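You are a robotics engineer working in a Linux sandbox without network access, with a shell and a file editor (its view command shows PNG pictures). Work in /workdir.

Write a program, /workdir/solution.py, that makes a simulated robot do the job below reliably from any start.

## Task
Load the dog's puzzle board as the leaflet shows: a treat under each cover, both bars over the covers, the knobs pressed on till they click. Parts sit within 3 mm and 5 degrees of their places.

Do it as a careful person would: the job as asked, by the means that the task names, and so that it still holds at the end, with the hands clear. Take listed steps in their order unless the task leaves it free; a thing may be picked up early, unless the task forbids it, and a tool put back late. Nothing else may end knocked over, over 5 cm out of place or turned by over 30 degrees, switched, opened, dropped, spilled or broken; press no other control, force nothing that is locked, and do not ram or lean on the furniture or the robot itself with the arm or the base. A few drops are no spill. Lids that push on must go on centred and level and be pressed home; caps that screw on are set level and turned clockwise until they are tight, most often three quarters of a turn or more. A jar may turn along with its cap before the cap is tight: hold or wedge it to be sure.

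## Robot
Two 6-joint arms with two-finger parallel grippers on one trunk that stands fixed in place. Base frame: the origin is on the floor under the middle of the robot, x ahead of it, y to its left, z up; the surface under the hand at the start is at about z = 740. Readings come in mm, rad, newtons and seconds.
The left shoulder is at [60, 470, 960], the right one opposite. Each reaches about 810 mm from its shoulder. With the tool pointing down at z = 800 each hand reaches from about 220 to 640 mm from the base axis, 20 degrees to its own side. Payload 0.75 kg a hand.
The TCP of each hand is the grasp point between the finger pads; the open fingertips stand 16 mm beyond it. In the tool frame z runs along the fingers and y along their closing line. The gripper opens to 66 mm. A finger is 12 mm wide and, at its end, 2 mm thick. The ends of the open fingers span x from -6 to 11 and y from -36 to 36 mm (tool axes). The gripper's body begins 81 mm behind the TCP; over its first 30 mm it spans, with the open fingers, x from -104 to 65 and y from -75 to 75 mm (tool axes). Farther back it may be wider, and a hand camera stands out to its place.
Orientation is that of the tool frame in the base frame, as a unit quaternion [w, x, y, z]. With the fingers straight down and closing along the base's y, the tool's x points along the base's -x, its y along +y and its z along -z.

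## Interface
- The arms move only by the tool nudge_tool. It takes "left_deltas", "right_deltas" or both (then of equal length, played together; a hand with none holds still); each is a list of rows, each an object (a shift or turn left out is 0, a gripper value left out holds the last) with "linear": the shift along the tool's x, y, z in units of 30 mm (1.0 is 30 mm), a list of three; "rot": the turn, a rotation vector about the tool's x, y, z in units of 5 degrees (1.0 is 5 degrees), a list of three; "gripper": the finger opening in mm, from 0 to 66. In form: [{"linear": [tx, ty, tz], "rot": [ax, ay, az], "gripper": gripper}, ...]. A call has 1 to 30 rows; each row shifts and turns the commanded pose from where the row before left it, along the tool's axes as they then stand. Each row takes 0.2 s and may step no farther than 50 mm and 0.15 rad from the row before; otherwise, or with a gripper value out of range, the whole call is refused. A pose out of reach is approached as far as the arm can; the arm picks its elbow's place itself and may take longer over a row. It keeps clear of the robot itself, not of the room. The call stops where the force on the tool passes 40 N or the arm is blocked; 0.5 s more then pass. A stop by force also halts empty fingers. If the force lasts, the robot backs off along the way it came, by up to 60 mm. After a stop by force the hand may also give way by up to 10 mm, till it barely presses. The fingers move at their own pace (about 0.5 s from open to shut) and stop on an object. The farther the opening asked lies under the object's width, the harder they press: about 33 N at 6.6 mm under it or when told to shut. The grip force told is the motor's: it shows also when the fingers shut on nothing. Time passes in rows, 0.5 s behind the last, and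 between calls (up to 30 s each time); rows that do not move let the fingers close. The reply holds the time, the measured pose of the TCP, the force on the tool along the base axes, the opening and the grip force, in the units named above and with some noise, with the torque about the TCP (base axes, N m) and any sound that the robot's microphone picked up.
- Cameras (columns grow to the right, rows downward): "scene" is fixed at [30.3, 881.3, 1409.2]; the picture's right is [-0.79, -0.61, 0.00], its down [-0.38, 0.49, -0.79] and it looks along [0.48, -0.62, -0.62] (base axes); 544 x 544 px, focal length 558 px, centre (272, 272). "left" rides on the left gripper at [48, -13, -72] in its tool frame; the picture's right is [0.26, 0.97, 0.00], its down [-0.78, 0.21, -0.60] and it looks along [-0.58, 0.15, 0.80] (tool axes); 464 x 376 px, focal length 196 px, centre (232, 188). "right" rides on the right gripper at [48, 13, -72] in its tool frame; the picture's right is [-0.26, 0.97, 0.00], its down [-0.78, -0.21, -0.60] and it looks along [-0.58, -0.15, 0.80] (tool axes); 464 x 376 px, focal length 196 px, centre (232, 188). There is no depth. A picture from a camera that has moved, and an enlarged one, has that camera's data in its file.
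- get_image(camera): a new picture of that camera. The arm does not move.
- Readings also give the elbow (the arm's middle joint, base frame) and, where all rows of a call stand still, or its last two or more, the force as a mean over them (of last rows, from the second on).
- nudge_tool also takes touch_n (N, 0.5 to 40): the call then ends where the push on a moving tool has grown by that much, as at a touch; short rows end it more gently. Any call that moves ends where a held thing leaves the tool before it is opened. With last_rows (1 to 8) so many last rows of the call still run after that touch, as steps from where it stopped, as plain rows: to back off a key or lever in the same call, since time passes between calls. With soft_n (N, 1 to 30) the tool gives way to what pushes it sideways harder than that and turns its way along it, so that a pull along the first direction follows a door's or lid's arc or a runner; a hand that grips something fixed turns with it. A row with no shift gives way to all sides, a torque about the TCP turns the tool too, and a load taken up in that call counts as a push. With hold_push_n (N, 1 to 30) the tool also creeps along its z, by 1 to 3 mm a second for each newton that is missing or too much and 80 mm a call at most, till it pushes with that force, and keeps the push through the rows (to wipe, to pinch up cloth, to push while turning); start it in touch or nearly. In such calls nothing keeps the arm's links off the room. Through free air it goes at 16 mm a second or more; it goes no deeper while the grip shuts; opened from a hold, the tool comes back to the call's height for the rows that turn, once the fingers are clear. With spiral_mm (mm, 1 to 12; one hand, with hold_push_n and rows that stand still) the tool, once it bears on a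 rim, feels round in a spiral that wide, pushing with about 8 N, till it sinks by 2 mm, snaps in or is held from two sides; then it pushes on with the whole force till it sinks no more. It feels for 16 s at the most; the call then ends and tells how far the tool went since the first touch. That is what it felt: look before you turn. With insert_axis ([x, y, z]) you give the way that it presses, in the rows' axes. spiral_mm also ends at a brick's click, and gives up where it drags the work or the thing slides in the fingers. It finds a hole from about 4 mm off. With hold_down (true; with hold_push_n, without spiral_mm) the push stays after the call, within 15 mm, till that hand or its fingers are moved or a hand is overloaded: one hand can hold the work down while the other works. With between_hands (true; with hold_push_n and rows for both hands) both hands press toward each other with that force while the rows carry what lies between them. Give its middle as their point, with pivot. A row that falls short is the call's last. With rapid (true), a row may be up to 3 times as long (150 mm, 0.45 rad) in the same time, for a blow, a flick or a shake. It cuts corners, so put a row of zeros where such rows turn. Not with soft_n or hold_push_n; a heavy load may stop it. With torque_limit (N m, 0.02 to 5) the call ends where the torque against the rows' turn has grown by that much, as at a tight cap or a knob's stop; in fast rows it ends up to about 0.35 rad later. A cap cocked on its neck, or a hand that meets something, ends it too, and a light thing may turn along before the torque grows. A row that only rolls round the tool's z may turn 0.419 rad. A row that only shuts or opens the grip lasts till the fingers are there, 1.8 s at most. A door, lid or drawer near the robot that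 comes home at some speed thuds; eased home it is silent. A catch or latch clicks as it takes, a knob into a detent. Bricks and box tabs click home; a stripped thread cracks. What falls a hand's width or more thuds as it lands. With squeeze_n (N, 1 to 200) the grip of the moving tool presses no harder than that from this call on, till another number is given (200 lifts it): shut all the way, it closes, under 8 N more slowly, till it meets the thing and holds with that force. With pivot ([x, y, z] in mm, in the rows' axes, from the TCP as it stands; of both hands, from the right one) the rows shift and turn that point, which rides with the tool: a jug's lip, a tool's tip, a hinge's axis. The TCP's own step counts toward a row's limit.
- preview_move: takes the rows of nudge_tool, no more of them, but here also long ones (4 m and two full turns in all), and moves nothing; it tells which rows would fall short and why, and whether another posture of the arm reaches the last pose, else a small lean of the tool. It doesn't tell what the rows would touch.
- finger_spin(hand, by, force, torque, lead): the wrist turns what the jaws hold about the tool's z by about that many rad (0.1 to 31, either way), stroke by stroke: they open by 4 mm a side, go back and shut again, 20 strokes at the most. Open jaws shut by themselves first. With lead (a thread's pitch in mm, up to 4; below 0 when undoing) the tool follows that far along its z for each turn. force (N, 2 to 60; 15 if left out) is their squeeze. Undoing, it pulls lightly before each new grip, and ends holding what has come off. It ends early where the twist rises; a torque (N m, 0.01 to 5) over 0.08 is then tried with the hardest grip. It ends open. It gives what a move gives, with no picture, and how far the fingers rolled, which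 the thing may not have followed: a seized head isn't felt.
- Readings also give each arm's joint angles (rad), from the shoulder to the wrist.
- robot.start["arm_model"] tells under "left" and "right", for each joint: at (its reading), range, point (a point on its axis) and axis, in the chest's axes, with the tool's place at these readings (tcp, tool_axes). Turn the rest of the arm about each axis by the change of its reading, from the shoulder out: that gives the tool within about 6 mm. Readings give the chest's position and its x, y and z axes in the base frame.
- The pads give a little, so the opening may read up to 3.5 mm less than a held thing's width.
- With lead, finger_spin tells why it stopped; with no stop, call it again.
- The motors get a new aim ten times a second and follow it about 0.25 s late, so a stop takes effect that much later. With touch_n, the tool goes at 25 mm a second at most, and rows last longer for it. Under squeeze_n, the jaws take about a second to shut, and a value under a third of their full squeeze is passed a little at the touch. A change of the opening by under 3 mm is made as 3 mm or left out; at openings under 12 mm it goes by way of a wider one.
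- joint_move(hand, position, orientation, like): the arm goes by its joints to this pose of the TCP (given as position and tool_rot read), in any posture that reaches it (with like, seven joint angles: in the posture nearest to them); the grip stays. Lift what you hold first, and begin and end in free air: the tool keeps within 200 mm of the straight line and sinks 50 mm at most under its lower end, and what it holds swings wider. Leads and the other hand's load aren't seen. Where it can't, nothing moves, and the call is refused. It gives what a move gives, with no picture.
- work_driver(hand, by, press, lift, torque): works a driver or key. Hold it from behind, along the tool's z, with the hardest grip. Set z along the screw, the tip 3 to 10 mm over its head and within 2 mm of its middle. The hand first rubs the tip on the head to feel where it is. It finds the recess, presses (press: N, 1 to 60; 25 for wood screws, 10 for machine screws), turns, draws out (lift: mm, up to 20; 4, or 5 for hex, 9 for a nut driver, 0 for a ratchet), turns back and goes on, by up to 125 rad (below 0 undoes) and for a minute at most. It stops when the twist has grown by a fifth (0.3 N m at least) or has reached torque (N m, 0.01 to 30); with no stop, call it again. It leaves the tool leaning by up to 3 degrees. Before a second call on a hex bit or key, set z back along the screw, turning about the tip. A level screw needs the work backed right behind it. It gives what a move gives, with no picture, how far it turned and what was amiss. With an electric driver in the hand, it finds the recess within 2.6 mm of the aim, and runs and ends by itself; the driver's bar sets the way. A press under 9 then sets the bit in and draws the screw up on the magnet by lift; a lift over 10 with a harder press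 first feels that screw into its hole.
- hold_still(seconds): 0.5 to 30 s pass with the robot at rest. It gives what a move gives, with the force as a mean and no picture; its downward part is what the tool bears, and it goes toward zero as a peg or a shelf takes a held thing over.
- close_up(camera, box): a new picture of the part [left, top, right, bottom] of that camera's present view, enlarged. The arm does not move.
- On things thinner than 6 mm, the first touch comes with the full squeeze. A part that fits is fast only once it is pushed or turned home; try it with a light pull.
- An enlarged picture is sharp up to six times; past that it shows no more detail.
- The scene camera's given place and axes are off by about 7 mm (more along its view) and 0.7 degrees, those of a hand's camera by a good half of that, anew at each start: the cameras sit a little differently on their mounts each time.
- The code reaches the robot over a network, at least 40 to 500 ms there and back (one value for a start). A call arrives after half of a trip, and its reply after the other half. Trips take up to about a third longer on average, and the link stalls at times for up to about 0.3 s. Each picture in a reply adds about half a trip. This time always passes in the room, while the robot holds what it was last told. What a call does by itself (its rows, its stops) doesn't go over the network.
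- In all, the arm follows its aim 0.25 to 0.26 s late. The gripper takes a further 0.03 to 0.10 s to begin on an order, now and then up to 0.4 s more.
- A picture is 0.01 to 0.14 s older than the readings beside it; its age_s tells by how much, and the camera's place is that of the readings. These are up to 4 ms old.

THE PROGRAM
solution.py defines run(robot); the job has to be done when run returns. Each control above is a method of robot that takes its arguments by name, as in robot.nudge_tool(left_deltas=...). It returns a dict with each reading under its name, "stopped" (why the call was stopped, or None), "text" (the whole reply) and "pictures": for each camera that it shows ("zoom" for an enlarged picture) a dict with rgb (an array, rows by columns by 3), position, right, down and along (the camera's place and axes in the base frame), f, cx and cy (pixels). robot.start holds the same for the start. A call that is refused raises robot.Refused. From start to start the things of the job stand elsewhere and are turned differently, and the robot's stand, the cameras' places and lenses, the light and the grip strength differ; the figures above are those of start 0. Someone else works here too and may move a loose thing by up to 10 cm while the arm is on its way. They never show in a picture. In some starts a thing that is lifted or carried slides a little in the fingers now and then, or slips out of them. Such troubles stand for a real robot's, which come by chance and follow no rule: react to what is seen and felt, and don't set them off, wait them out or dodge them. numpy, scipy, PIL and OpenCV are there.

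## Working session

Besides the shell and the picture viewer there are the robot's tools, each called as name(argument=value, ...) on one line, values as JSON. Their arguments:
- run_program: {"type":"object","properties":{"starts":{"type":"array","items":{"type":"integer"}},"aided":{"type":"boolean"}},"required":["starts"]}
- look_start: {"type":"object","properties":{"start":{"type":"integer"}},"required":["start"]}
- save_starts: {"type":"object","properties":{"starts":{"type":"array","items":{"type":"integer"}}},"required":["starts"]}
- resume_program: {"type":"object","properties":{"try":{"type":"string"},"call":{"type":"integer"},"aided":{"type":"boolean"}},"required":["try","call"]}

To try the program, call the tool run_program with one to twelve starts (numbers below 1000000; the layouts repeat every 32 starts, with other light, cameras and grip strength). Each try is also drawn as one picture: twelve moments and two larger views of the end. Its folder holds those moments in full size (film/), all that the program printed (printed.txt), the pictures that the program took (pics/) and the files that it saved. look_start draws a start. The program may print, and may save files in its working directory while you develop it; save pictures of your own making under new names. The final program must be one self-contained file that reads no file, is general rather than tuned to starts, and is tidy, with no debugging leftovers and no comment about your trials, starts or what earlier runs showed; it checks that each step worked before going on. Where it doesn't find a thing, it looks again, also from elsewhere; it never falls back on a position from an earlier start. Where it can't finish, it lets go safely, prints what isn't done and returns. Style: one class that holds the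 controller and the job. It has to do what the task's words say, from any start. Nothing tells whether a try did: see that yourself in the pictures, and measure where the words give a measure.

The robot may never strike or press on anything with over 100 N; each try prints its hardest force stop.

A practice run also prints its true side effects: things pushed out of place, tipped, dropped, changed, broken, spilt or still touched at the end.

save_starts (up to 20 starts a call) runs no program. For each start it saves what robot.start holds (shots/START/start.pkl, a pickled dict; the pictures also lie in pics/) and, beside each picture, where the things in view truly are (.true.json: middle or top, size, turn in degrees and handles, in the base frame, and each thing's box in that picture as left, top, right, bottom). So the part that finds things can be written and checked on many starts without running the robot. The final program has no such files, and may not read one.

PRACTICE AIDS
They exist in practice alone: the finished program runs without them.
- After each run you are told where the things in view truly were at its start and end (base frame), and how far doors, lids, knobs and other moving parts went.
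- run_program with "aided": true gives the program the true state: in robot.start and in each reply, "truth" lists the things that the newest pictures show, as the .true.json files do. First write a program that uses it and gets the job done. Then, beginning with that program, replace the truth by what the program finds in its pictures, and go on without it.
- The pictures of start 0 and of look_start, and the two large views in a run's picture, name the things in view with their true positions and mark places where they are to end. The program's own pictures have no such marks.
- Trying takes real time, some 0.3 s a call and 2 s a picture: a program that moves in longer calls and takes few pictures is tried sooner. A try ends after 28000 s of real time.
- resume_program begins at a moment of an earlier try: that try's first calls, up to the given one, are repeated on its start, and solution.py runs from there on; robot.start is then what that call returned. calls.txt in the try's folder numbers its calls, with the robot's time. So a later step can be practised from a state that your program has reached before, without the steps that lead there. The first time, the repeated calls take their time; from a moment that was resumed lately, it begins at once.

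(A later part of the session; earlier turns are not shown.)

```bash
cd /workdir && cat src/b_arms.py src/c_sight.py
```

```text
# Joint friction: how far the command must lead a joint that moves, to either side of its rest
FRICTION = np.array([.003, .022, .0085, .0035, .005, .0045])
TRAVEL_HEIGHT = 96.
FARTHEST_VIEW = 580.  # keeps the hand short of the leaflet
STEEPEST = 30  # degrees of lean with which a part is still fitted
COARSE, FINE = (14, 10, 7, 5, 3, 2, 1.5), (5, 3, 2, 1.5, 1.5)
UNCALIBRATED, ON_TABLE = standing(30, 15, 4, 30), standing(8, .7, .25, 3)
LEVEL, ASKEW = standing(30, 1.5, 1, 30), standing(30, 15, 15, 30)


class PuzzleLoader:
    """The controller and the job. A step that fails raises RuntimeError and is tried anew."""

    def __init__(self, robot):
        self.robot = robot
        self.table = 740.
        self.arms = []
        for hand, sign in (('left', -1), ('right', 1)):
            model = robot.start['arm_model'][hand]
            shoulder = shift(*np.round(np.add(model['point'][1], robot.start['chest position'])))
            self.arms.append(Record(
                hand=hand, signs=np.array([sign, 1, 1, sign, 1, sign]), shoulder=shoulder, base=shoulder,
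                offsets=np.zeros(6), mount=np.eye(4), cast=np.zeros(2, np.float32), lenses=[],
                aim=None, way=np.zeros(6), bias=np.zeros(6), parked=False, held=None, hold=None))
        self.shoulders = np.array([flat(arm.shoulder)[0] for arm in self.arms])
        self.read(robot.start)
        self.board = Record(name='board', kind=board_kind(), pose=None, seat=None, lost=False)
        kinds = [('treat', TREAT)] * 6 + list(COVERS.items()) + [('bar', BAR)] * 2 + [('knob', KNOB)] * 2
        self.parts = [Record(name=name, kind=kind, pose=None, last=None, seat=None, done=False,
                             clicked=False, grasps=0, misses=0, looks=0) for name, kind in kinds]
        self.pressed = None
        self.bare = np.zeros(CELLS.shape[:2], bool)
        self.dice = np.random.default_rng(0)

    # Moving the arms

    def read(self, reply):
        self.reply = reply
        for arm in self.arms:
            q = np.array(reply[arm.hand + '_joint angles'])[[0, 1, 3, 4, 5, 6]] * arm.signs
            miss = reply[arm.hand + '_position'] - (arm.shoulder @ forward(q))[:3, 3]
            slopes = jacobian(q)[:3]
            arm.q = q + slopes.T @ np.linalg.solve(slopes @ slopes.T + 4e4 * np.eye(3), miss)
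            arm.gap = reply[arm.hand + '_finger_gap']
            arm.force = np.array(reply[arm.hand + '_wrist_force'])

    def call(self, control, **arguments):
        try:
            self.read(getattr(self.robot, control)(**arguments))
        except self.robot.Refused as refusal:
            raise RuntimeError(f'{control} was refused: {refusal}') from None
        if self.pressed and 'snap' in self.reply['text']:
            self.pressed.clicked = True
        return self.reply

    @staticmethod
    def tool(arm, q=None):
        """Where the tool truly is at these joint readings."""
        return arm.base @ forward((arm.q if q is None else q) + arm.offsets)

    @staticmethod
    def joints(arm, pose):
        """The joint readings at which the tool truly has this pose."""
        return inverse(inv(arm.base) @ pose) - arm.offsets

    @staticmethod
    def lead(arm, q):
        """How far the command has to be ahead of the joints, against friction and weight."""
        pose = forward(q)
        load = norm(pose[:2, 3] - HAND * pose[:2, 2]) / 500
        return (arm.way * FRICTION + [0, -.026, -.005, 0, 0, 0] + arm.bias) * [1, load, 1, 1, 1, 1]

    def anchor(self, arm):
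        """Gives the arm an absolute command where it stands, so that relative rows can follow."""
        arm.way = np.zeros(6)
        aim = arm.q + self.lead(arm, arm.q)
        pose = arm.shoulder @ forward(aim)
        x, y, z, w = Rotation.from_matrix(pose[:3, :3]).as_quat()
        self.call('joint_move', hand=arm.hand, position=pose[:3, 3].tolist(), orientation=[w, x, y, z],
                  like=np.insert(aim * arm.signs, 2, 0).tolist())
        arm.aim = aim

    def nudge(self, arm, rows, **options):
        """Plays these rows. A stop leaves the command unknown, so the arm is then anchored."""
        stop = self.call('nudge_tool', **{arm.hand + '_deltas': rows}, **options)['stopped']
        slipped = stop and arm.held and 'left the tool' in stop
        if slipped:
            self.forget(self.release(arm))
        if stop or 'hold_push_n' in options:
            self.anchor(arm)
        if slipped:
            raise RuntimeError(f'a part has slipped out of the {arm.hand} hand')
        return stop

    def send(self, arm, aims):
        """Plays these joint commands as rows."""
        rows = []
        for aim in aims:
            whole = to_twist(inv(forward(arm.aim)) @ forward(aim))
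            count = 1 + int(max(norm(whole[:3]) / 42, norm(whole[3:]) / .13))
            poses = forward(np.linspace(arm.aim, aim, count + 1))
            for step in map(to_twist, inv(poses[:-1]) @ poses[1:]):
                rows.append({'linear': (step[:3] / 30).tolist(), 'rot': (step[3:] / DEGREE / 5).tolist()})
            arm.aim = aim
        arm.parked = False
        for first in range(0, len(rows), 30):
            if stop := self.nudge(arm, rows[first:first + 30]):
                raise RuntimeError(f'the {arm.hand} arm was stopped: {stop}')

    def push(self, arm, force, slant=0., **options):
        """Bears down with this force, slanted towards the shoulder against the joints' friction."""
        tool = self.tool(arm)
        way = slant * unit((arm.shoulder - tool)[:3, 3] * [1, 1, 0]) - UP
        self.nudge(arm, [{}] * 12, hold_push_n=force, insert_axis=(unit(way) @ tool[:3, :3]).tolist(), **options)

    def glide(self, arm, goals, pace=25.):
        """Moves through these poses by at most pace a row, keeping to the heights between them."""
        if not within_range(self.joints(arm, goals[-1]), -.1):
            raise RuntimeError(f'the {arm.hand} arm cannot reach there')
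        aims, q = [], arm.q
        for goal in goals:
            start, end = self.tool(arm, q), self.joints(arm, goal)
            count = 1 + int(max(norm(goal[:3, 3] - start[:3, 3]) / pace, abs(end - q).max() / .11))
            poses = self.tool(arm, np.linspace(q, end, count + 1)[1:])
            line = np.linspace(start[:3, 3], goal[:3, 3], count + 1)[1:]
            axes = slice(0, 3) if apart(start, goal) < 60 and abs(end - q)[3:].max() < .5 else slice(2, 3)
            poses[:, axes, 3] = line[:, axes]
            for step in self.joints(arm, poses):
                arm.way = np.where(abs(step - q) > 4e-4, np.sign(step - q), arm.way)
                q = step
                aims.append(q + self.lead(arm, q))
            aims.append(aims[-1])
        self.send(arm, aims)

    def trim(self, arm, goal, point, pace=4.):
        """Makes a small move of a point of the tool, by as few of the stickier joints as will do."""
        slopes, now = jacobian(arm.q + arm.offsets, point), self.tool(arm)
        error = np.r_[carry(goal, point) - carry(now, point), to_twist(goal @ inv(now))[3:]]
        slack = np.array([.15, .15, 1.2, .7 * DEGREE, .7 * DEGREE, .2 * DEGREE])
        for free in ([3, 4, 5], [0, 3, 4, 5], [1, 3, 4, 5], [0, 1, 3, 4, 5], [0, 2, 3, 4, 5], range(6)):
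            move = np.zeros(6)
            move[free] = np.linalg.lstsq(slopes[:, free] / slack[:, None], error / slack, rcond=None)[0]
            if (abs(slopes @ move - error) < slack).all():
                break
        way = np.where(abs(move) > 8e-4, np.sign(move), arm.way)
        before = self.lead(arm, arm.q)
        arm.way = way
        start = arm.aim + .85 * (self.lead(arm, arm.q) - before)
        count = 1 + int(norm(error[:3]) / pace)
        self.send(arm, [start + move * min(k / count, 1) for k in range(1, count + 2)])

    def settle(self, arm, goal, point=PAD, within=.7):
        """Trims until the point is that near its goal sideways, and the tool is set right."""
        for _ in range(7):
            now = self.tool(arm)
            miss, twist = carry(goal, point) - carry(now, point), to_twist(goal @ inv(now))[3:] / DEGREE
            if (norm(miss[:2]) < within and abs(miss[2]) < 2.5
                    and norm(twist[:2]) < 1.3 and abs(twist[2]) < .7 * within):
                return
            self.trim(arm, raised(goal, -miss[2] * (abs(miss[2]) < 2.5)), point)

    def descend(self, arm, goal, point, guided=0.):
        """Lowers a point of the tool to its goal; gives up where it is held up.

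        Over the last guided mm, the part is left to find its own way sideways.
        """
        lag = 0.
        while lag < (5 if arm.force[2] > 6 else 13):
            now = self.tool(arm)
            height = (carry(now, point) - carry(goal, point))[2]
            if height < 1.25:
                return True
            step = height / np.ceil(height / 11)
            self.trim(arm, raised(goal, height - step) if height > guided else raised(now, -step), point)
            lag += step - (carry(now, point) - carry(self.tool(arm), point))[2]
        return False

    def relax(self, arm):
        """Takes all push out of the command, so that the tool stays put when it lets go."""
        arm.way = np.zeros(6)
        self.send(arm, [arm.q + self.lead(arm, arm.q)])

    def rise(self, arm, height):
        self.glide(arm, [raised(self.tool(arm), height)], 8)

    def underside(self, arm, pose):
        """The lowest height of the gripper and what it holds, with the tool at this pose."""
        points = gripper_points(arm.gap)
        if arm.held:
            points = np.vstack([points, carry(arm.hold, arm.held.kind.solids[0].points)])
        return carry(pose, points)[:, 2].min()

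    def aloft(self, arm, pose):
        return raised(pose, max(0., self.table + TRAVEL_HEIGHT - self.underside(arm, pose)))

    def travel(self, arm, goal):
        """Goes up, over everything on the table and down, with the other arm out of the way."""
        for other in self.arms:
            if other is not arm:
                self.park(other)
        now = self.tool(arm)
        self.glide(arm, [self.aloft(arm, now), self.aloft(arm, goal), goal])
        if norm((goal - self.tool(arm))[:3, 3]) > 18:
            self.anchor(arm)
            raise RuntimeError(f'the {arm.hand} arm fell short')
        arm.bias += .3 * (self.joints(arm, goal) - arm.q).clip(-.012, .012)

    def park(self, arm):
        if not arm.parked:
            outward = -.25 * arm.signs[0]
            goal = arm.shoulder @ turn(2, outward) @ shift(290, 0, 0) @ pointing(0, 0)
            self.glide(arm, [self.aloft(arm, self.tool(arm)), goal], 35)
            arm.parked = True

    def grip(self, arm, gap, squeeze=200):
        self.nudge(arm, [{'gripper': gap}], squeeze_n=squeeze)

    def release(self, arm):
        """Books the held part as lying where the arm has it now."""
        part, arm.held = arm.held, None
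        part.pose = self.tool(arm) @ arm.hold
        return part

    # Seeing

    def look(self, arm):
        """Takes a picture with the hand's camera, whose place also tells the joints more finely."""
        picture = self.robot.get_image(camera=arm.hand)['pictures'][arm.hand]
        camera = shift(*picture['position'])
        camera[:3, :3] = Rotation.from_matrix(
            np.array([picture['right'], picture['down'], picture['along']]).T).as_matrix()
        arm.lenses.append(to_twist(inv(arm.shoulder @ forward(arm.q)) @ camera))
        arm.lens = from_twist(np.median(arm.lenses, 0))
        arm.q = inverse(inv(arm.shoulder) @ camera @ inv(arm.lens))
        view = Record(arm=arm, q=arm.q, gap=arm.gap, lens=arm.lens, focal=picture['f'],
                      centre=np.array([picture['cx'], picture['cy']]) - .5,
                      rgb=cv2.GaussianBlur(np.float32(picture['rgb']), (0, 0), .7))
        self.orient(view)
        return view

    def orient(self, view):
        """Works out where the camera stood and which pixels the fingers leave open."""
        tool = self.tool(view.arm, view.q)
        view.pose = tool @ view.arm.mount @ view.lens
        hidden = np.zeros(view.rgb.shape[:2], np.uint8)
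        for side in (-1, 1):
            sections = [carry(tool, finger_section(section, view.gap, side)) for section in FINGER]
            for pair in zip(sections, sections[1:]):
                spots = np.int32(np.clip(pixels(view, np.vstack(pair)), -9999, 9999))
                cv2.fillConvexPoly(hidden, cv2.convexHull(spots), 1)
        margin = 2 * int(view.focal / (90 if view.arm.offsets.any() else 16)) + 1
        view.open = np.pad(1 - cv2.dilate(hidden, np.ones((margin, margin)))[3:-3, 3:-3], 3)

    def from_above(self, view, height):
        """The picture laid out on the map, for that height, and the cells that it shows."""
        places = np.dstack([CELLS, np.full(CELLS.shape[:2], self.table + height)])
        spots = pixels(view, places)
        steep = unit(view.pose[:3, 3] - places)[..., 2] > .42
        return sampled(view, spots), shown(view, spots) & steep & (CELLS[..., 0] > PLATFORM_FRONT)

    def balance(self, arm, views):
        """Takes the camera's colour cast from the commonest tint before the robot, the table's."""
        middle = (abs(CELLS - [470, 0]) < [230, 520]).all(-1)
        tints = np.vstack([chroma(rgb[known & middle]) for rgb, known in
                           (self.from_above(view, 0) for view in views)])
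        tint = np.median(tints, 0)
        for reach in (.3, .15, .08, .05, .05):
            tint = np.median(tints[norm(tints - tint, axis=1) < reach], 0)
        arm.cast = np.float32(tint - TINTS['table'])

    def note_bare(self, view):
        rgb, known = self.from_above(view, 0)
        self.bare |= known & (likeness(rgb, view.arm.cast, 'table') > .5)

    def things(self, without=None):
        """The things whose place is known, brought up to date with the board and the hands."""
        for part in self.parts:
            if part.seat is not None:
                part.pose = self.board.pose @ part.seat
        for arm in self.arms:
            if arm.held:
                arm.held.pose = self.tool(arm) @ arm.hold
        return [thing for thing in [self.board] + self.parts
                if thing is not without and thing.pose is not None]

    def screens(self, thing):
        """The other things that may stand between a camera and this one."""
        return [other for other in self.things(thing)
                if thing is not self.board or other.seat is None or other.kind.width > 20]

    def spot(self, view, kind, level=0., prior=LEVEL):
        """Every fit of this kind of thing that the view bears out, standing level above the table."""
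        rgb, known = self.from_above(view, level + kind.face)
        signal = np.float32(known * (2 * likeness(rgb, view.arm.cast, kind.colour) - 1))
        long = kind.symmetry == 1
        yaws = np.arange(0, np.pi, 5 * DEGREE) if long else np.arange(0, 2 * np.pi / kind.symmetry, .35)
        if not hasattr(kind, 'stencils'):
            kind.stencils = [stencil(kind, yaw) for yaw in yaws]
        scores = np.array([cv2.filter2D(signal, -1, pattern, borderType=cv2.BORDER_CONSTANT)
                           for pattern in kind.stencils])
        fits = []
        for _ in range(10):
            k, i, j = np.unravel_index(scores.argmax(), scores.shape)
            if scores[k, i, j] < .8:
                break
            place = shift(*CELLS[i, j], self.table + level)
            tries = [yaws[k], yaws[k] + np.pi] if long else yaws
            spans = COARSE[2 * (kind is TREAT):]
            screens = [thing for thing in self.things() if thing.seat is not None and thing.kind is BAR]
            fits.append(max((track([view], kind, place @ turn(2, yaw), prior, spans, screens) for yaw in tries),
                            key=lambda fit: fit.score))
            taken = np.zeros(known.shape, np.uint8)
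            paint(taken, carry(place @ turn(2, yaws[k]), ring(kind.outline, 16, 0) * (1 + .4 * long)), 1)
            scores[:, taken > 0] = 0
        return [fit for fit in fits if fit.score > .7 and fit.share > .5 - .25 * bool(screens)]

    def sight(self, views, kind):
        """Fits of this kind of part as it stands on the table, each from a single view."""
        return [fit for view in views for fit in self.spot(view, kind, kind.floor)]

    def hunt(self, views, kind):
        """Fits of this kind of part at any height and tilt, scored by how well all views bear them out."""
        fits, screens = [], self.things()
        for level, prior in ((kind.floor, LEVEL), (BOARD_TOP, LEVEL), (12, ASKEW), (36, ASKEW), (60, ASKEW)):
            for fit in (fit for view in views for fit in self.spot(view, kind, level, prior)):
                if self.plausible(kind, fit.pose):
                    checks = [track([view], kind, fit.pose, standing(3, 3, 1, 2), FINE, screens) for view in views]
                    scores = [check.score - norm((check.pose - fit.pose)[:3, 3]) / 60
                              for check in checks if check.visible > .4]
                    if len(scores) > (level != kind.floor):
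                        fit.score = np.mean(scores) - .07 * (prior is ASKEW)
                        fits.append(fit)
        return [fit for fit in fits if fit.score > .62]

    def take_stock(self, views, finder):
        """Gives a pose to each missing part that the finder makes out in these views."""
        for kind in {id(part.kind): part.kind for part in self.parts if part.pose is None}.values():
            for fit in sorted(finder(views, kind), key=lambda fit: -fit.score - .2 * min(fit.share, 1)):
                part = next((part for part in self.parts if part.kind is kind and part.pose is None), None)
                if part and self.plausible(kind, fit.pose):
                    part.seat = next((seat for seat in self.fittings(kind) if norm(
                        to_twist(inv(self.board.pose @ seat) @ fit.pose) / ([5] * 3 + [.2] * 3)) < 1.4), None)
                    part.pose = self.right_way_round(views, fit.pose) if kind is BAR else fit.pose

    def plausible(self, kind, pose):
        """Whether a new find is within reach, and not just a piece of something that is known."""
        middle = carry(pose, [0, 0, kind.face / 2])
        for other in self.things():
            inside = carry(inv(other.pose), middle)
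            beyond = (other.kind.outline[:, :2] @ inside[:2] - other.kind.outline[:, 2]).max()
            if beyond < 7 and -7 < inside[2] < min(other.kind.face + 3, RECESS_FLOOR - 3):
                return False
        corners = carry(pose, ring(kind.outline, 0, 0))[:, :2] @ [1, 1j]
        return abs(np.subtract.outer(corners, self.shoulders)).min() < 735

    @staticmethod
    def right_way_round(views, pose):
        """A bar's pose with its uneven middle holes where the views show them; None if they don't."""
        ways, scores = turn(2, np.array([0, np.pi])), np.zeros(2)
        for view in views:
            fit = track([view], BAR_ENDS, pose, standing(5, 1.5, .5, 3), COARSE[2:])
            if fit.visible > .9 and fit.score > .75:
                scores += [track([view], BAR_MIDDLE, fit.pose @ way, standing(*[.01] * 4), (2.5,)).score
                           for way in ways]
        return pose @ ways[scores.argmax()] if np.ptp(scores) > .35 else None

    def forget(self, thing):
        if thing is self.board:
            thing.lost = True
        else:
            thing.last, thing.pose, thing.seat, thing.looks = thing.pose[:3, 3], None, None, 0

    def refit(self, views, thing, prior, least=.7, looks=None):
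        """Measures a thing anew, near where it should be; tells whether it is there."""
        screens = self.screens(thing)
        fit = track(views, looks or thing.kind, thing.pose, prior, FINE, screens)
        if fit.score < .88:
            fit = max(fit, track(views, looks or thing.kind, thing.pose, prior, COARSE, screens),
                      key=lambda fit: fit.score)
        if fit.score > least:
            thing.pose = fit.pose
        return fit.score > least

    def refit_board(self, view):
        self.board.pose = levelled(self.board.pose, self.table)
        self.board.lost = not self.refit([view], self.board, ON_TABLE, .55)
        if self.board.lost:
            raise RuntimeError('the board is not where it was')

    def viewpoint(self, arm, target, swing, elevation, distance, roll):
        """The tool pose from which the camera sees the target, above the fingers in its picture."""
        bearing = swing + np.arctan2(*(target - arm.shoulder[:3, 3])[1::-1])
        lens = arm.lens[:3, 3]
        ray = unit(np.array([-.27, -lens[1] / 150, 1.]))
        pose = pointing(bearing, np.pi / 2 - elevation - np.arcsin(-ray[0])) @ turn(2, roll)
        return shift(*target) @ pose @ shift(*-(lens + distance * ray))

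    def look_from(self, arm, pose):
        self.travel(arm, pose)
        if not arm.held and arm.gap < 60:
            self.grip(arm, 66)
        return self.look(arm)

    def circle(self, target, height, rolls):
        """Yields views of the target from different sides, as steep as an arm can take them."""
        arm = next((arm for arm in self.arms if arm.held), None) or min(
            self.arms, key=lambda arm: norm(target - arm.shoulder[:3, 3]) + 90 * arm.parked)
        for roll in sorted(rolls, reverse=bool(arm.q[5] > 0)):
            roll += self.dice.uniform(-.2, .2)
            for elevation in np.arange(80, 20, -5) * DEGREE:
                pose = self.aloft(arm, self.viewpoint(arm, target, 0, elevation, height / np.sin(elevation), roll))
                if within_range(self.joints(arm, pose), .12) and pose[0, 3] < FARTHEST_VIEW:
                    yield self.look_from(arm, pose)
                    break

    def sweep(self, arm, twist=0.):
        """Pictures of all the table that lies within this arm's reach."""
        views = []
        for radius, lean, bearings in ((400, -5, (-.25, .4, 1.)), (520, 25, (.85, .35, -.1))):
            for bearing in bearings:
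                swing = turn(2, arm.signs[0] * (bearing + twist / 2))
                pose = arm.shoulder @ swing @ shift(radius, 0, 20) @ pointing(twist, lean * DEGREE)
                views.append(self.look_from(arm, pose))
        return views

    def search(self, part):
        """Looks for a missing part where it was last, and at every third try all over the table."""
        part.looks += 1
        if part.last is not None and part.looks % 3:
            target = np.r_[part.last[:2] + self.dice.uniform(-40, 40, 2) * (part.looks > 1), self.table + 20]
            views = list(self.circle(target, 310 if part.kind is BAR else 240, (-1.1, 0, 1.1)))
        else:
            views = [view for arm in self.arms for view in self.sweep(arm, self.dice.uniform(-.5, .5))]
        for other in self.things(self.board):
            if other.seat is None:
                fits = [track([view], other.kind, other.pose, standing(4, 2, 1, 6), FINE, self.screens(other))
                        for view in views]
                if max((fit.score for fit in fits if fit.visible > .7), default=1) < .55:
                    self.forget(other)
        for view in views:
            self.notice_treats(view)
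        self.take_stock(views, self.hunt)

    def notice_treats(self, view):
        """Counts the treats that the view shows in wells taken for empty; tells whether there were any."""
        held = [arm.held for arm in self.arms if arm.held]
        loose = [part for part in self.parts if part.kind is TREAT and part.seat is None
                 and not any(part is other for other in held)]
        fits = [(seat, track([view], TREAT.seated, self.board.pose @ seat, standing(4, 2, 1, 20), COARSE[2:], held))
                for seat in self.vacancies(TREAT) if norm((self.board.pose @ seat - view.pose)[:3, 3]) < 280]
        filled = [seat for seat, fit in fits if fit.score > .8 and fit.share > .72]
        for seat, part in zip(filled, sorted(loose, key=lambda part: part.pose is not None)):
            part.seat, part.pose, part.done = seat, self.board.pose @ seat, True
        return bool(filled and loose)

    def find_board(self, views, prior=LEVEL):
        fits = [fit for view in views for fit in self.spot(view, self.board.kind, prior=prior)]
        if fits:
            self.board.pose = max(fits, key=lambda fit: fit.score + .05 * fit.share).pose
        return bool(fits)

    def regain_board(self):
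        """Looks for the board where it should be, and failing that all over the table."""
        for view in self.circle(self.board.pose[:3, 3], 320, [self.dice.uniform(-1, 1)]):
            self.note_bare(view)
            if self.refit([view], self.board, standing(10, 1.5, .5, 5), .75) or self.find_board([view]):
                self.board.lost = False
                return
        self.board.lost = not self.find_board([view for arm in self.arms for view in self.sweep(arm)])

    def study_board(self, arm, count=8):
        """Views the board from the most varied postures, and fits it in each view."""
        target = carry(self.board.pose, [0, 0, BOARD_TOP])
        poses = np.array([self.viewpoint(arm, target, swing, elevation * DEGREE, distance, roll)
                          for swing in (-.9, -.45, 0, .45, .9) for elevation in (42, 55, 70, 85)
                          for distance in (230, 280) for roll in (-1.1, -.5, 0, .5, 1.1)])
        postures = self.joints(arm, poses)
        usable = (within_range(postures, .15) & (poses[:, 2, 3] > self.table + 125)
                  & (poses[:, 0, 3] < FARTHEST_VIEW))
        poses, postures = poses[usable], postures[usable] * [2, 1.5, 1, 1.5, 1.5, .7]
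        chosen = [norm(postures - postures.mean(0), axis=1).argmin()]
        while len(chosen) < count:
            chosen.append(norm(postures[:, None] - postures[chosen], axis=2).min(1).argmax())
        sightings = []
        for k in chosen[:1] + sorted(chosen[1:], key=lambda k: postures[k, 5]):
            view = self.look_from(arm, poses[k])
            guesses = [fit.pose for fit in self.spot(view, self.board.kind, prior=UNCALIBRATED)]
            fits = [track([view], self.board.kind, guess, standing(30, 30, 5, 5), (20,) + COARSE)
                    for guess in guesses + [self.board.pose]]
            fit = max(fits, key=lambda fit: fit.score)
            if fit.score > .8 and fit.share > .6:
                doubt = inv(fit.info) + np.diag([.3] * 3 + [.001] * 3) ** 2
                sightings.append(Record(view=view, camera=inv(fit.pose) @ view.pose,
                                        weight=inv(np.linalg.cholesky(doubt))))
        return sightings

    def calibrate(self, sightings):
        """Fits joint offsets and camera mounts so that all sightings show one level board."""
        rough = levelled(self.board.pose, self.table)
        doubt = np.r_[50, 50, 4, .2, np.tile(np.r_[[.02, .008, .008, .04, .04, .04], [3.5] * 3, [.005] * 5], 2)]

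        def misses(values):
            self.board.pose = rough @ shift(*values[:3]) @ turn(2, values[3])
            for arm, own in zip(self.arms, values[4:].reshape(2, -1)):
                arm.offsets, arm.mount = own[:6], from_twist(own[6:12])
                arm.base = arm.shoulder @ turn(0, own[12]) @ turn(1, own[13])
            return np.array([s.weight @ to_twist(s.camera @ inv(
                self.tool(s.view.arm, s.view.q) @ s.view.arm.mount @ s.view.lens) @ self.board.pose)
                for s in sightings])

        best = least_squares(lambda x: np.r_[misses(x * doubt).ravel(), x], np.zeros(len(doubt)),
                             loss='soft_l1', f_scale=3).x
        agree = norm(misses(best * doubt), axis=1) < 8
        self.table = self.board.pose[2, 3]
        return all(sum(ok for ok, s in zip(agree, sightings) if s.view.arm is arm) >= 6 for arm in self.arms)

    def survey(self):
        """Calibrates the arms on the board and finds the parts."""
        views, twist = [], self.dice.uniform(-.3, .3) * bool(self.arms[0].lenses)
        for arm in self.arms:
            self.anchor(arm)
        for arm in self.arms:
            own = self.sweep(arm, twist)
            self.balance(arm, own)
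            views += own
        if not self.find_board(views, UNCALIBRATED):
            raise RuntimeError('the board is not to be seen')
        sightings = [sighting for arm in self.arms[::-1] for sighting in self.study_board(arm)]
        if not (sightings and self.calibrate(sightings)):
            raise RuntimeError('the views of the board do not agree')
        views += [sighting.view for sighting in sightings]
        for view in views:
            self.orient(view)
            self.note_bare(view)
        self.take_stock(views, self.sight)
        return True
```

```bash
cd /workdir && cat src/d_plan.py src/e_job.py
```

```text
    # Planning

    def relief(self, without=None):
        """How high the known things stand on each cell of the map, with a margin."""
        heights = np.float32(CELLS[..., 0] < PLATFORM_FRONT + 6) * np.float32(PLATFORM_TOP - self.table)
        things = [thing for thing in self.things(without) if not any(thing is arm.held for arm in self.arms)]
        bodies = [carry(thing.pose, body.points) for thing in things for body in thing.kind.solids]
        if without is not self.board:
            paint(heights, bodies.pop(0), BOARD_TOP + 3)
            for kind in COVERS.values():
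                recess = self.board.pose @ kind.seats[0]
                paint(heights, carry(recess, ring(kind.outline, 0, 0)), RECESS_FLOOR + 2)
        for points in sorted(bodies, key=lambda points: points[:, 2].max()):
            paint(heights, points, points[:, 2].max() - self.table + 4)
        return cv2.dilate(heights, np.ones((3, 3)))

    def room(self, without=None):
        """How far each cell is from the nearest one that is not known to be free table."""
        free = self.bare.astype(np.uint8)
        if without:
            paint(free, carry(without.pose, ring(without.kind.outline, 20, 0)), 1)
        free = cv2.morphologyEx(free, cv2.MORPH_CLOSE, np.ones((4, 4)))
        free[self.relief(without) > 0] = 0
        return CELL * cv2.distanceTransform(np.pad(free, 1), cv2.DIST_L2, 5)[1:-1, 1:-1]

    def clear(self, heights, points):
        return (points[:, 2] - self.table > heights[cell_of(points)]).all()

    def strain(self, arm, poses):
        """How awkward it is to come down to each of these tool poses; infinite out of reach."""
        q = self.joints(arm, poses)
        reached = within_range(q) & within_range(self.joints(arm, raised(poses, 80)), -.07)
        cost = (((1.15 - q[..., 2]).clip(0) / .4) ** 2 + ((.7 - q[..., 4]).clip(0) / .3) ** 2
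                + ((q[..., 1] - 1.1).clip(0) / .05) ** 2 + (q[..., 3] / 1.2) ** 2 + (q[..., 5] / 2.4) ** 4)
        return np.where(reached, cost, np.inf)

    @staticmethod
    def fingertips_at(height, yaw, lean):
        """The tool pose whose pads are over the origin and whose lowest tip is at that height."""
        return (shift(0, 0, height + 6.5 * np.cos(lean) + 5.5 * abs(np.sin(lean)))
                @ pointing(yaw, lean) @ shift(*-PAD))

    def vacancies(self, kind):
        taken = [part.seat for part in self.parts if part.kind is kind and part.seat is not None]
        return [seat for seat in kind.seats if all(apart(seat, other) > 20 for other in taken)]

    def fittings(self, kind):
        """Every pose on the board in which this kind of part is still wanted."""
        return np.array([seat @ turn(2, 2 * np.pi * k / kind.symmetry)
                         for seat in self.vacancies(kind) for k in range(kind.symmetry)])

    def stopovers(self, part):
        """Free places on the table, and how awkward it is to take the part to a seat from each."""
        kind = part.kind
        places = shift(*self.dice.uniform([220, -480], [680, 700], (5000, 2)).T, self.table)
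        places = places @ turn(2, self.dice.uniform(-np.pi, np.pi, len(places)))
        edge = dotted(ring(kind.outline, 0, 0), 15)[0]
        room = self.room(part)[cell_of(edge @ places[:, :3, :3].swapaxes(1, 2) + places[:, None, :3, 3])].min(1)
        usable = np.flatnonzero(room > 20)[:500]
        places, costs = places[usable], np.full(len(usable), np.inf)
        grasps = self.fingertips_at(kind.tips, *self.approaches(kind, STEEPEST - 5))
        seats = self.board.pose @ self.fittings(kind)
        for arm in self.arms:
            reach = norm((places - arm.shoulder)[:, :2, 3], axis=1)
            for grasp in grasps[::1 + len(grasps) // 60]:
                if self.choose_place(arm, part, inv(grasp), seats, 0) is not None:
                    costs = np.minimum(costs, self.strain(arm, places @ grasp) + ((reach - 420) / 50) ** 2)
        return places, costs + (45 / room[usable]) ** 2

    @staticmethod
    def approaches(kind, steepest):
        yaws, leans = np.meshgrid(np.arange(kind.sides) * 2 * np.pi / kind.sides,
                                  np.arange(-20, steepest + 1, 5) * DEGREE)
        return yaws.ravel(), leans.ravel()

    def choose_grasp(self, part, places, extra, steepest):
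        """The easiest way to grip the part so that it can be set down at one of these places."""
        kind = part.kind
        yaws, leans = self.approaches(kind, steepest)
        grasps = self.fingertips_at(kind.tips, yaws, leans)
        costs = np.full((len(self.arms), len(grasps), len(places)), np.inf)
        for arm, own in zip(self.arms, costs):
            first = self.strain(arm, part.pose @ grasps) + (leans / .3) ** 2
            first += self.dice.random(len(first)) * part.grasps
            able = np.isfinite(first)
            own[able] = first[able, None] + 2 * self.strain(arm, places @ grasps[able, None]) + extra
        heights = self.relief(part)
        gaps = [(gap, gripper_points(gap)) for gap in (kind.width + 22, kind.width + 10)]
        body = gripper_body(kind)
        for _ in range(400):
            side, k, place = np.unravel_index(costs.argmin(), costs.shape)
            if np.isinf(costs[side, k, place]):
                break
            gap = next((gap for gap, points in gaps
                        if self.clear(heights, carry(part.pose @ grasps[k], points))), None)
            if gap is None:
                costs[:, k] = np.inf
            elif self.clear(heights, carry(raised(places[place], kind.release) @ grasps[k], body)):
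                return Record(arm=self.arms[side], grasp=grasps[k], gap=gap, cost=costs[side, k, place])
            else:
                costs[:, k, place] = np.inf
        return None

    def choose_place(self, arm, part, hold, places, extra):
        """The index of the easiest of these places for a part held like that, or None."""
        goals = raised(places, part.kind.release) @ inv(hold)
        costs = 2 * self.strain(arm, goals) + extra
        if np.isinf(costs).all():
            return None
        heights, body = self.relief(part), gripper_body(part.kind)
        return next((k for k in np.argsort(costs)[:np.isfinite(costs).sum()]
                     if self.clear(heights, carry(goals[k], body))), None)

    def remoteness(self, thing, middles, facings):
        """How far the board's seats, or a bar's middle, lie beyond easy reach."""
        if thing is not self.board:
            return (abs(np.subtract.outer(middles, self.shoulders)).min(-1) - 480).clip(0)
        seats = np.multiply.outer(np.array(WELLS + POSTS) @ [1, 1j], facings) + middles
        return norm((abs(np.subtract.outer(seats, self.shoulders)) - 590).clip(0), axis=(0, -1)) / 2

    def choose_path(self, thing, start, way, tips):
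        """An arm and its easiest poses for leading the shut fingertips along a straight way, or None."""
        heights, points, leans = self.relief(thing), gripper_points(0), np.arange(0, 51, 2.5) * DEGREE
        spots = start + np.outer(np.linspace(0, 1, 2 + int(norm(way) / 40)), way)
        for arm in sorted(self.arms, key=lambda arm: norm(start - arm.shoulder[:3, 3])):
            yaws = np.arctan2(*(spots - arm.shoulder[:3, 3]).T[1::-1])
            tools = shift(*spots.T)[:, None] @ self.fingertips_at(tips, yaws[:, None], leans)
            efforts = self.strain(arm, tools) + (leans / .3) ** 2
            tools = tools[np.arange(len(spots)), efforts.argmin(1)]
            if np.isfinite(efforts.min(1)).all() and all(self.clear(heights, carry(tool, points)) for tool in tools):
                return Record(arm=arm, path=inv(thing.pose) @ tools)
        return None

    def choose_drag(self, thing):
        """The pull by one of its holes that, with another to follow, leaves the thing nearest."""
        kind, room = thing.kind, self.room(thing)
        now = self.remoteness(thing, *flat(thing.pose))
        first = slides(kind, *np.atleast_1d(*flat(thing.pose)), room, self.shoulders)
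        costs = self.remoteness(thing, first.middle, first.facing) + abs(first.way) / 40
        tried = self.dice.permutation(np.argsort(costs)[:600])[:120]
        second = slides(kind, first.middle[tried], first.facing[tried], room, self.shoulders)
        np.minimum.at(costs, tried[second.origin], self.remoteness(thing, second.middle, second.facing) + 10
                      + (abs(first.way[tried[second.origin]]) + abs(second.way)) / 40)
        for k in np.argsort(costs)[:min((costs < now - 18).sum(), 200)]:
            hole, way, end = (np.array([z[k].real, z[k].imag, 0]) for z in (first.hole, first.way, first.middle))
            pull = self.choose_path(thing, carry(thing.pose, hole), way + kind.pull.slack * unit(way), kind.pull.tips)
            if pull:
                pull.end = shift(*end + self.table * UP) @ turn(2, np.angle(first.facing[k]))
                return pull
        return None
    # Handling

    def approach(self, arm, thing, grasp, gap, above):
        """Comes down to a thing in two stages, measuring it at each, and ends at the grasp."""
        prior = standing(10, 4, 5, 10) if self.perched(thing) else standing(10, 1.3, 1, 10)
        self.travel(arm, raised(thing.pose @ grasp, above + 45))
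        self.grip(arm, gap)
        for low in (False, True):
            if low:
                self.glide(arm, [raised(thing.pose @ grasp, above)], 12)
            view, before = self.look(arm), thing.pose
            self.note_bare(view)
            if thing is self.board:
                self.refit_board(view)
            elif not self.refit([view], thing, prior):
                self.forget(thing)
                raise RuntimeError(f'the {thing.name} is not where it was')
            if apart(before, thing.pose) > 12:
                raise RuntimeError(f'the {thing.name} has moved')
        goal = thing.pose @ grasp
        self.settle(arm, raised(goal, above - 3), within=3)
        self.descend(arm, goal, PAD)
        if (self.tool(arm) - goal)[2, 3] > 5:
            self.rise(arm, 40)
            raise RuntimeError(f'the fingers were held up at the {thing.name}')

    def perched(self, thing):
        return thing.pose[2, 3] > self.table + 12 or tilt(thing.pose) > 5 * DEGREE

    @staticmethod
    def holds(arm, kind):
        return kind.width - 5 < arm.gap < kind.width + 3

    def drag(self, thing):
        """Draws a thing nearer with the shut fingertips in a hole; tells whether there was a way."""
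        pull = self.choose_drag(thing)
        if pull is None:
            return False
        arm = pull.arm
        self.approach(arm, thing, pull.path[0], 0, thing.kind.face - thing.kind.pull.tips + 14)
        path, thing.pose = raised(thing.pose @ pull.path, -5), pull.end
        self.forget(thing)
        self.glide(arm, path, 5)
        self.relax(arm)
        self.rise(arm, 70)
        return True

    def fetch(self, parts):
        """Picks up the handiest of these parts, for its seat or else for a nearer place."""
        plans = [(self.choose_grasp(part, self.board.pose @ self.fittings(part.kind), 0, STEEPEST), part)
                 for part in parts]
        if not any(plan for plan, _ in plans):
            plans = [(self.choose_grasp(part, *self.stopovers(part), 55), part) for part in parts]
        plans = [(plan, part) for plan, part in plans if plan]
        if not plans:
            for part in parts:
                if part.kind is BAR and self.drag(part):
                    return
            self.forget(parts[0])
            raise RuntimeError(f'there is no way to grip the {parts[0].name}')
        plan, part = min(plans, key=lambda pair: pair[0].cost)
        part.grasps, part.misses = part.grasps + 1, 0
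        arm, kind = plan.arm, part.kind
        self.approach(arm, part, plan.grasp, plan.gap, kind.height - kind.tips + 10)
        self.grip(arm, 0, kind.squeeze)
        if not self.holds(arm, kind):
            self.grip(arm, plan.gap)
            self.forget(part)
            raise RuntimeError(f'the {part.name} was not gripped')
        pads = plan.grasp @ shift(*PAD)
        off = to_twist(inv(self.tool(arm) @ shift(*PAD)) @ part.pose @ pads)
        arm.held = part
        arm.hold = shift(*PAD) @ from_twist(off * [1, 0, 1, 0, 1, 0]) @ inv(pads)
        self.rise(arm, 50)
        self.gauge(arm, self.look(arm), trusted=True)

    def gauge(self, arm, view, trusted=False):
        """Measures how the part lies in the fingers.

        Over the board a glossy part's sides mirror the wood, so only a clear slide counts there.
        """
        kind, screens, tool = arm.held.kind, self.screens(arm.held), self.tool(arm)
        trusted, pads = trusted or kind is BAR, inv(arm.hold) @ shift(*PAD)
        firm = track([view], kind, tool @ arm.hold, belief(kind.firmness, (1, 1.5, 4), pads), FINE, screens)
        slid = track([view], kind, tool @ arm.hold, belief((8, .5, 8), (1, 20, 5), pads),
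                     COARSE[2 * (kind is TREAT):], screens)
        if slid.score > (max(firm.score + .08, .7) if trusted else max(firm.score + .2, .85)):
            arm.hold = inv(tool) @ slid.pose
        elif trusted and firm.score > .7:
            arm.hold = inv(tool) @ firm.pose

    def deliver(self, arm):
        """Fits what the arm holds, or sets it down where it can be gripped better."""
        part = arm.held
        if part.clicked:
            return self.let_go(arm)
        part.seat = None
        seats = self.fittings(part.kind)
        k = self.choose_place(arm, part, arm.hold, self.board.pose @ seats, 0)
        if k is None or part.misses > 2 or tilt(arm.hold) < np.pi - (STEEPEST + 6) * DEGREE:
            return self.set_down(arm)
        part.misses += 1
        self.fit(arm, seats[k])

    def set_down(self, arm):
        part = arm.held
        places, costs = self.stopovers(part)
        k = self.choose_place(arm, part, arm.hold, places, costs)
        if k is None:
            raise RuntimeError(f'there is no place for the {part.name}')
        goal = places[k] @ inv(arm.hold)
        self.travel(arm, raised(goal, 15))
        self.descend(arm, raised(goal, -2), arm.hold[:3, 3])
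        self.let_go(arm)
        self.forget(part)

    def let_go(self, arm):
        self.relax(arm)
        kind = self.release(arm).kind
        self.grip(arm, kind.width + kind.spare)
        self.rise(arm, 55)

    def fit(self, arm, seat):
        """Lines the part up over its seat by sight, lowers it, feels it in and lets go."""
        part, kind = arm.held, arm.held.kind

        def over(height):
            return raised(self.board.pose @ seat, height) @ inv(arm.hold)

        def height():
            return (self.tool(arm) @ arm.hold - self.board.pose @ seat)[2, 3]

        self.travel(arm, over(kind.entry + 40))
        view = self.look(arm)
        self.gauge(arm, view)
        self.refit_board(view)
        if kind is TREAT and self.notice_treats(view):
            return
        self.glide(arm, [over(kind.entry + 15)], 10)
        view = self.look(arm)
        self.gauge(arm, view)
        self.refit([view], self.board, ON_TABLE, .6)
        point = arm.hold[:3, 3]
        self.descend(arm, over(kind.entry + 4), point)
        self.settle(arm, over(max(height(), kind.entry + 4)), point, .6 if kind is BAR else 1.1)
        part.seat, self.pressed = seat, part if kind is KNOB else None
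        self.descend(arm, over(kind.release), point, 0 if kind is TREAT else kind.entry)
        if kind is KNOB or (kind is not TREAT and height() > 2.5):
            self.push(arm, 18 if kind is KNOB else 8, spiral_mm=4)
        if height() > kind.release + 6.5 and not part.clicked:
            self.rise(arm, kind.entry + 20)
            raise RuntimeError(f'the {part.name} did not go in')
        if kind is TREAT:
            self.settle(arm, over(height()), point, 1.2)
        self.let_go(arm)
        if kind is TREAT:
            view = self.look(arm)
            self.forget(part)
            self.refit_board(view)
            self.notice_treats(view)

    def press(self, part):
        """Presses a knob home with the shut fingertips."""
        yaws, leans = self.approaches(KNOB, STEEPEST)
        grasps = self.fingertips_at(KNOB.height, yaws, leans)
        costs = np.array([self.strain(arm, part.pose @ grasps) + (leans / .2) ** 2 for arm in self.arms])
        side, k = np.unravel_index(costs.argmin(), costs.shape)
        arm, self.pressed = self.arms[side], part
        self.travel(arm, raised(part.pose @ grasps[k], 30))
        self.grip(arm, 0)
        self.refit_board(self.look(arm))
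        goal = self.board.pose @ part.seat @ grasps[k]
        self.descend(arm, raised(goal, 10), PAD)
        self.settle(arm, raised(goal, 10), within=1.5)
        self.descend(arm, raised(goal, 2), PAD)
        self.push(arm, 30, .4)
        self.rise(arm, 40)

    def book_covers(self):
        self.board.kind = board_kind([part.kind for part in self.parts if part.seat is not None])

    def inspect(self, part):
        """Counts the part as done if views from two sides show it sitting in its seat."""
        kind, seat, views = part.kind, part.seat, []
        self.book_covers()
        for view in self.circle(carry(self.board.pose @ seat, 10 * UP), 230 if kind is BAR else 150, (-.8, .8)):
            before = self.board.pose
            self.refit_board(view)
            for earlier in views:
                earlier.pose = self.board.pose @ inv(before) @ earlier.pose
            views.append(view)
        part.seat, part.pose = None, self.board.pose @ seat
        self.book_covers()
        seen = views and self.refit(views, part, standing(5, 4, 6, 8), looks=kind.seated)
        off = to_twist(inv(self.board.pose @ seat) @ part.pose)
        faults = np.array([norm(off[:2]), off[2], norm(off[3:5]) / DEGREE, abs(off[5]) / DEGREE])
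        if not part.clicked and not (seen and (faults < kind.limits).all()):
            if not seen:
                self.forget(part)
            raise RuntimeError(f'the {part.name} does not sit right')
        part.seat, part.done = seat, part.clicked or kind is not KNOB
        self.book_covers()
        if not part.done:
            self.press(part)

    # The job

    def draw_board(self):
        """Draws the board nearer by a pull; tells when it is as near as it gets."""
        if self.board.lost:
            return self.regain_board()
        return not self.drag(self.board)

    def advance(self, stage):
        """Does the next thing for the parts of this stage; tells when they are all done."""
        for arm in self.arms:
            if arm.held and not self.holds(arm, arm.held.kind):
                self.forget(self.release(arm))
        due = [part for part in stage if not part.done]
        if not due:
            return True
        found = [part for part in due if part.pose is not None]
        if self.board.lost:
            return self.regain_board()
        for arm in self.arms:
            if arm.held:
                return self.deliver(arm)
        for part in due:
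            if part.seat is not None:
                return self.inspect(part)
        for part in due + self.parts:
            if part.pose is None and (part.looks < 2 or not found):
                return self.search(part)
        return self.fetch([part for part in found if self.perched(part)] or found)

    def retire(self):
        """Puts down whatever is held and takes both hands out of the way."""
        for arm in self.arms:
            if arm.held and arm.held.clicked:
                self.let_go(arm)
            elif arm.held:
                arm.held.seat = None
                self.set_down(arm)
        for arm in self.arms:
            self.park(arm)
        return True

    @staticmethod
    def persist(turns, step, *arguments):
        """Repeats a step until it tells that its work is done; a setback only costs a turn."""
        for _ in range(turns):
            try:
                if step(*arguments):
                    return True
            except RuntimeError as setback:
                print(f'Setback: {setback}.')
        return False

    def work(self):
        if self.persist(3, self.survey):
            self.persist(14, self.draw_board)
            for stage in (self.parts[:6], self.parts[6:12], self.parts[12:14], self.parts[14:]):
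                if not self.persist(5 * len(stage) + 25, self.advance, stage):
                    break
        self.persist(5, self.retire)
        left = [part.name for part in self.parts if not part.done]
        print(f'Not fitted: {", ".join(left)}.' if left else 'The puzzle board is loaded.')
```

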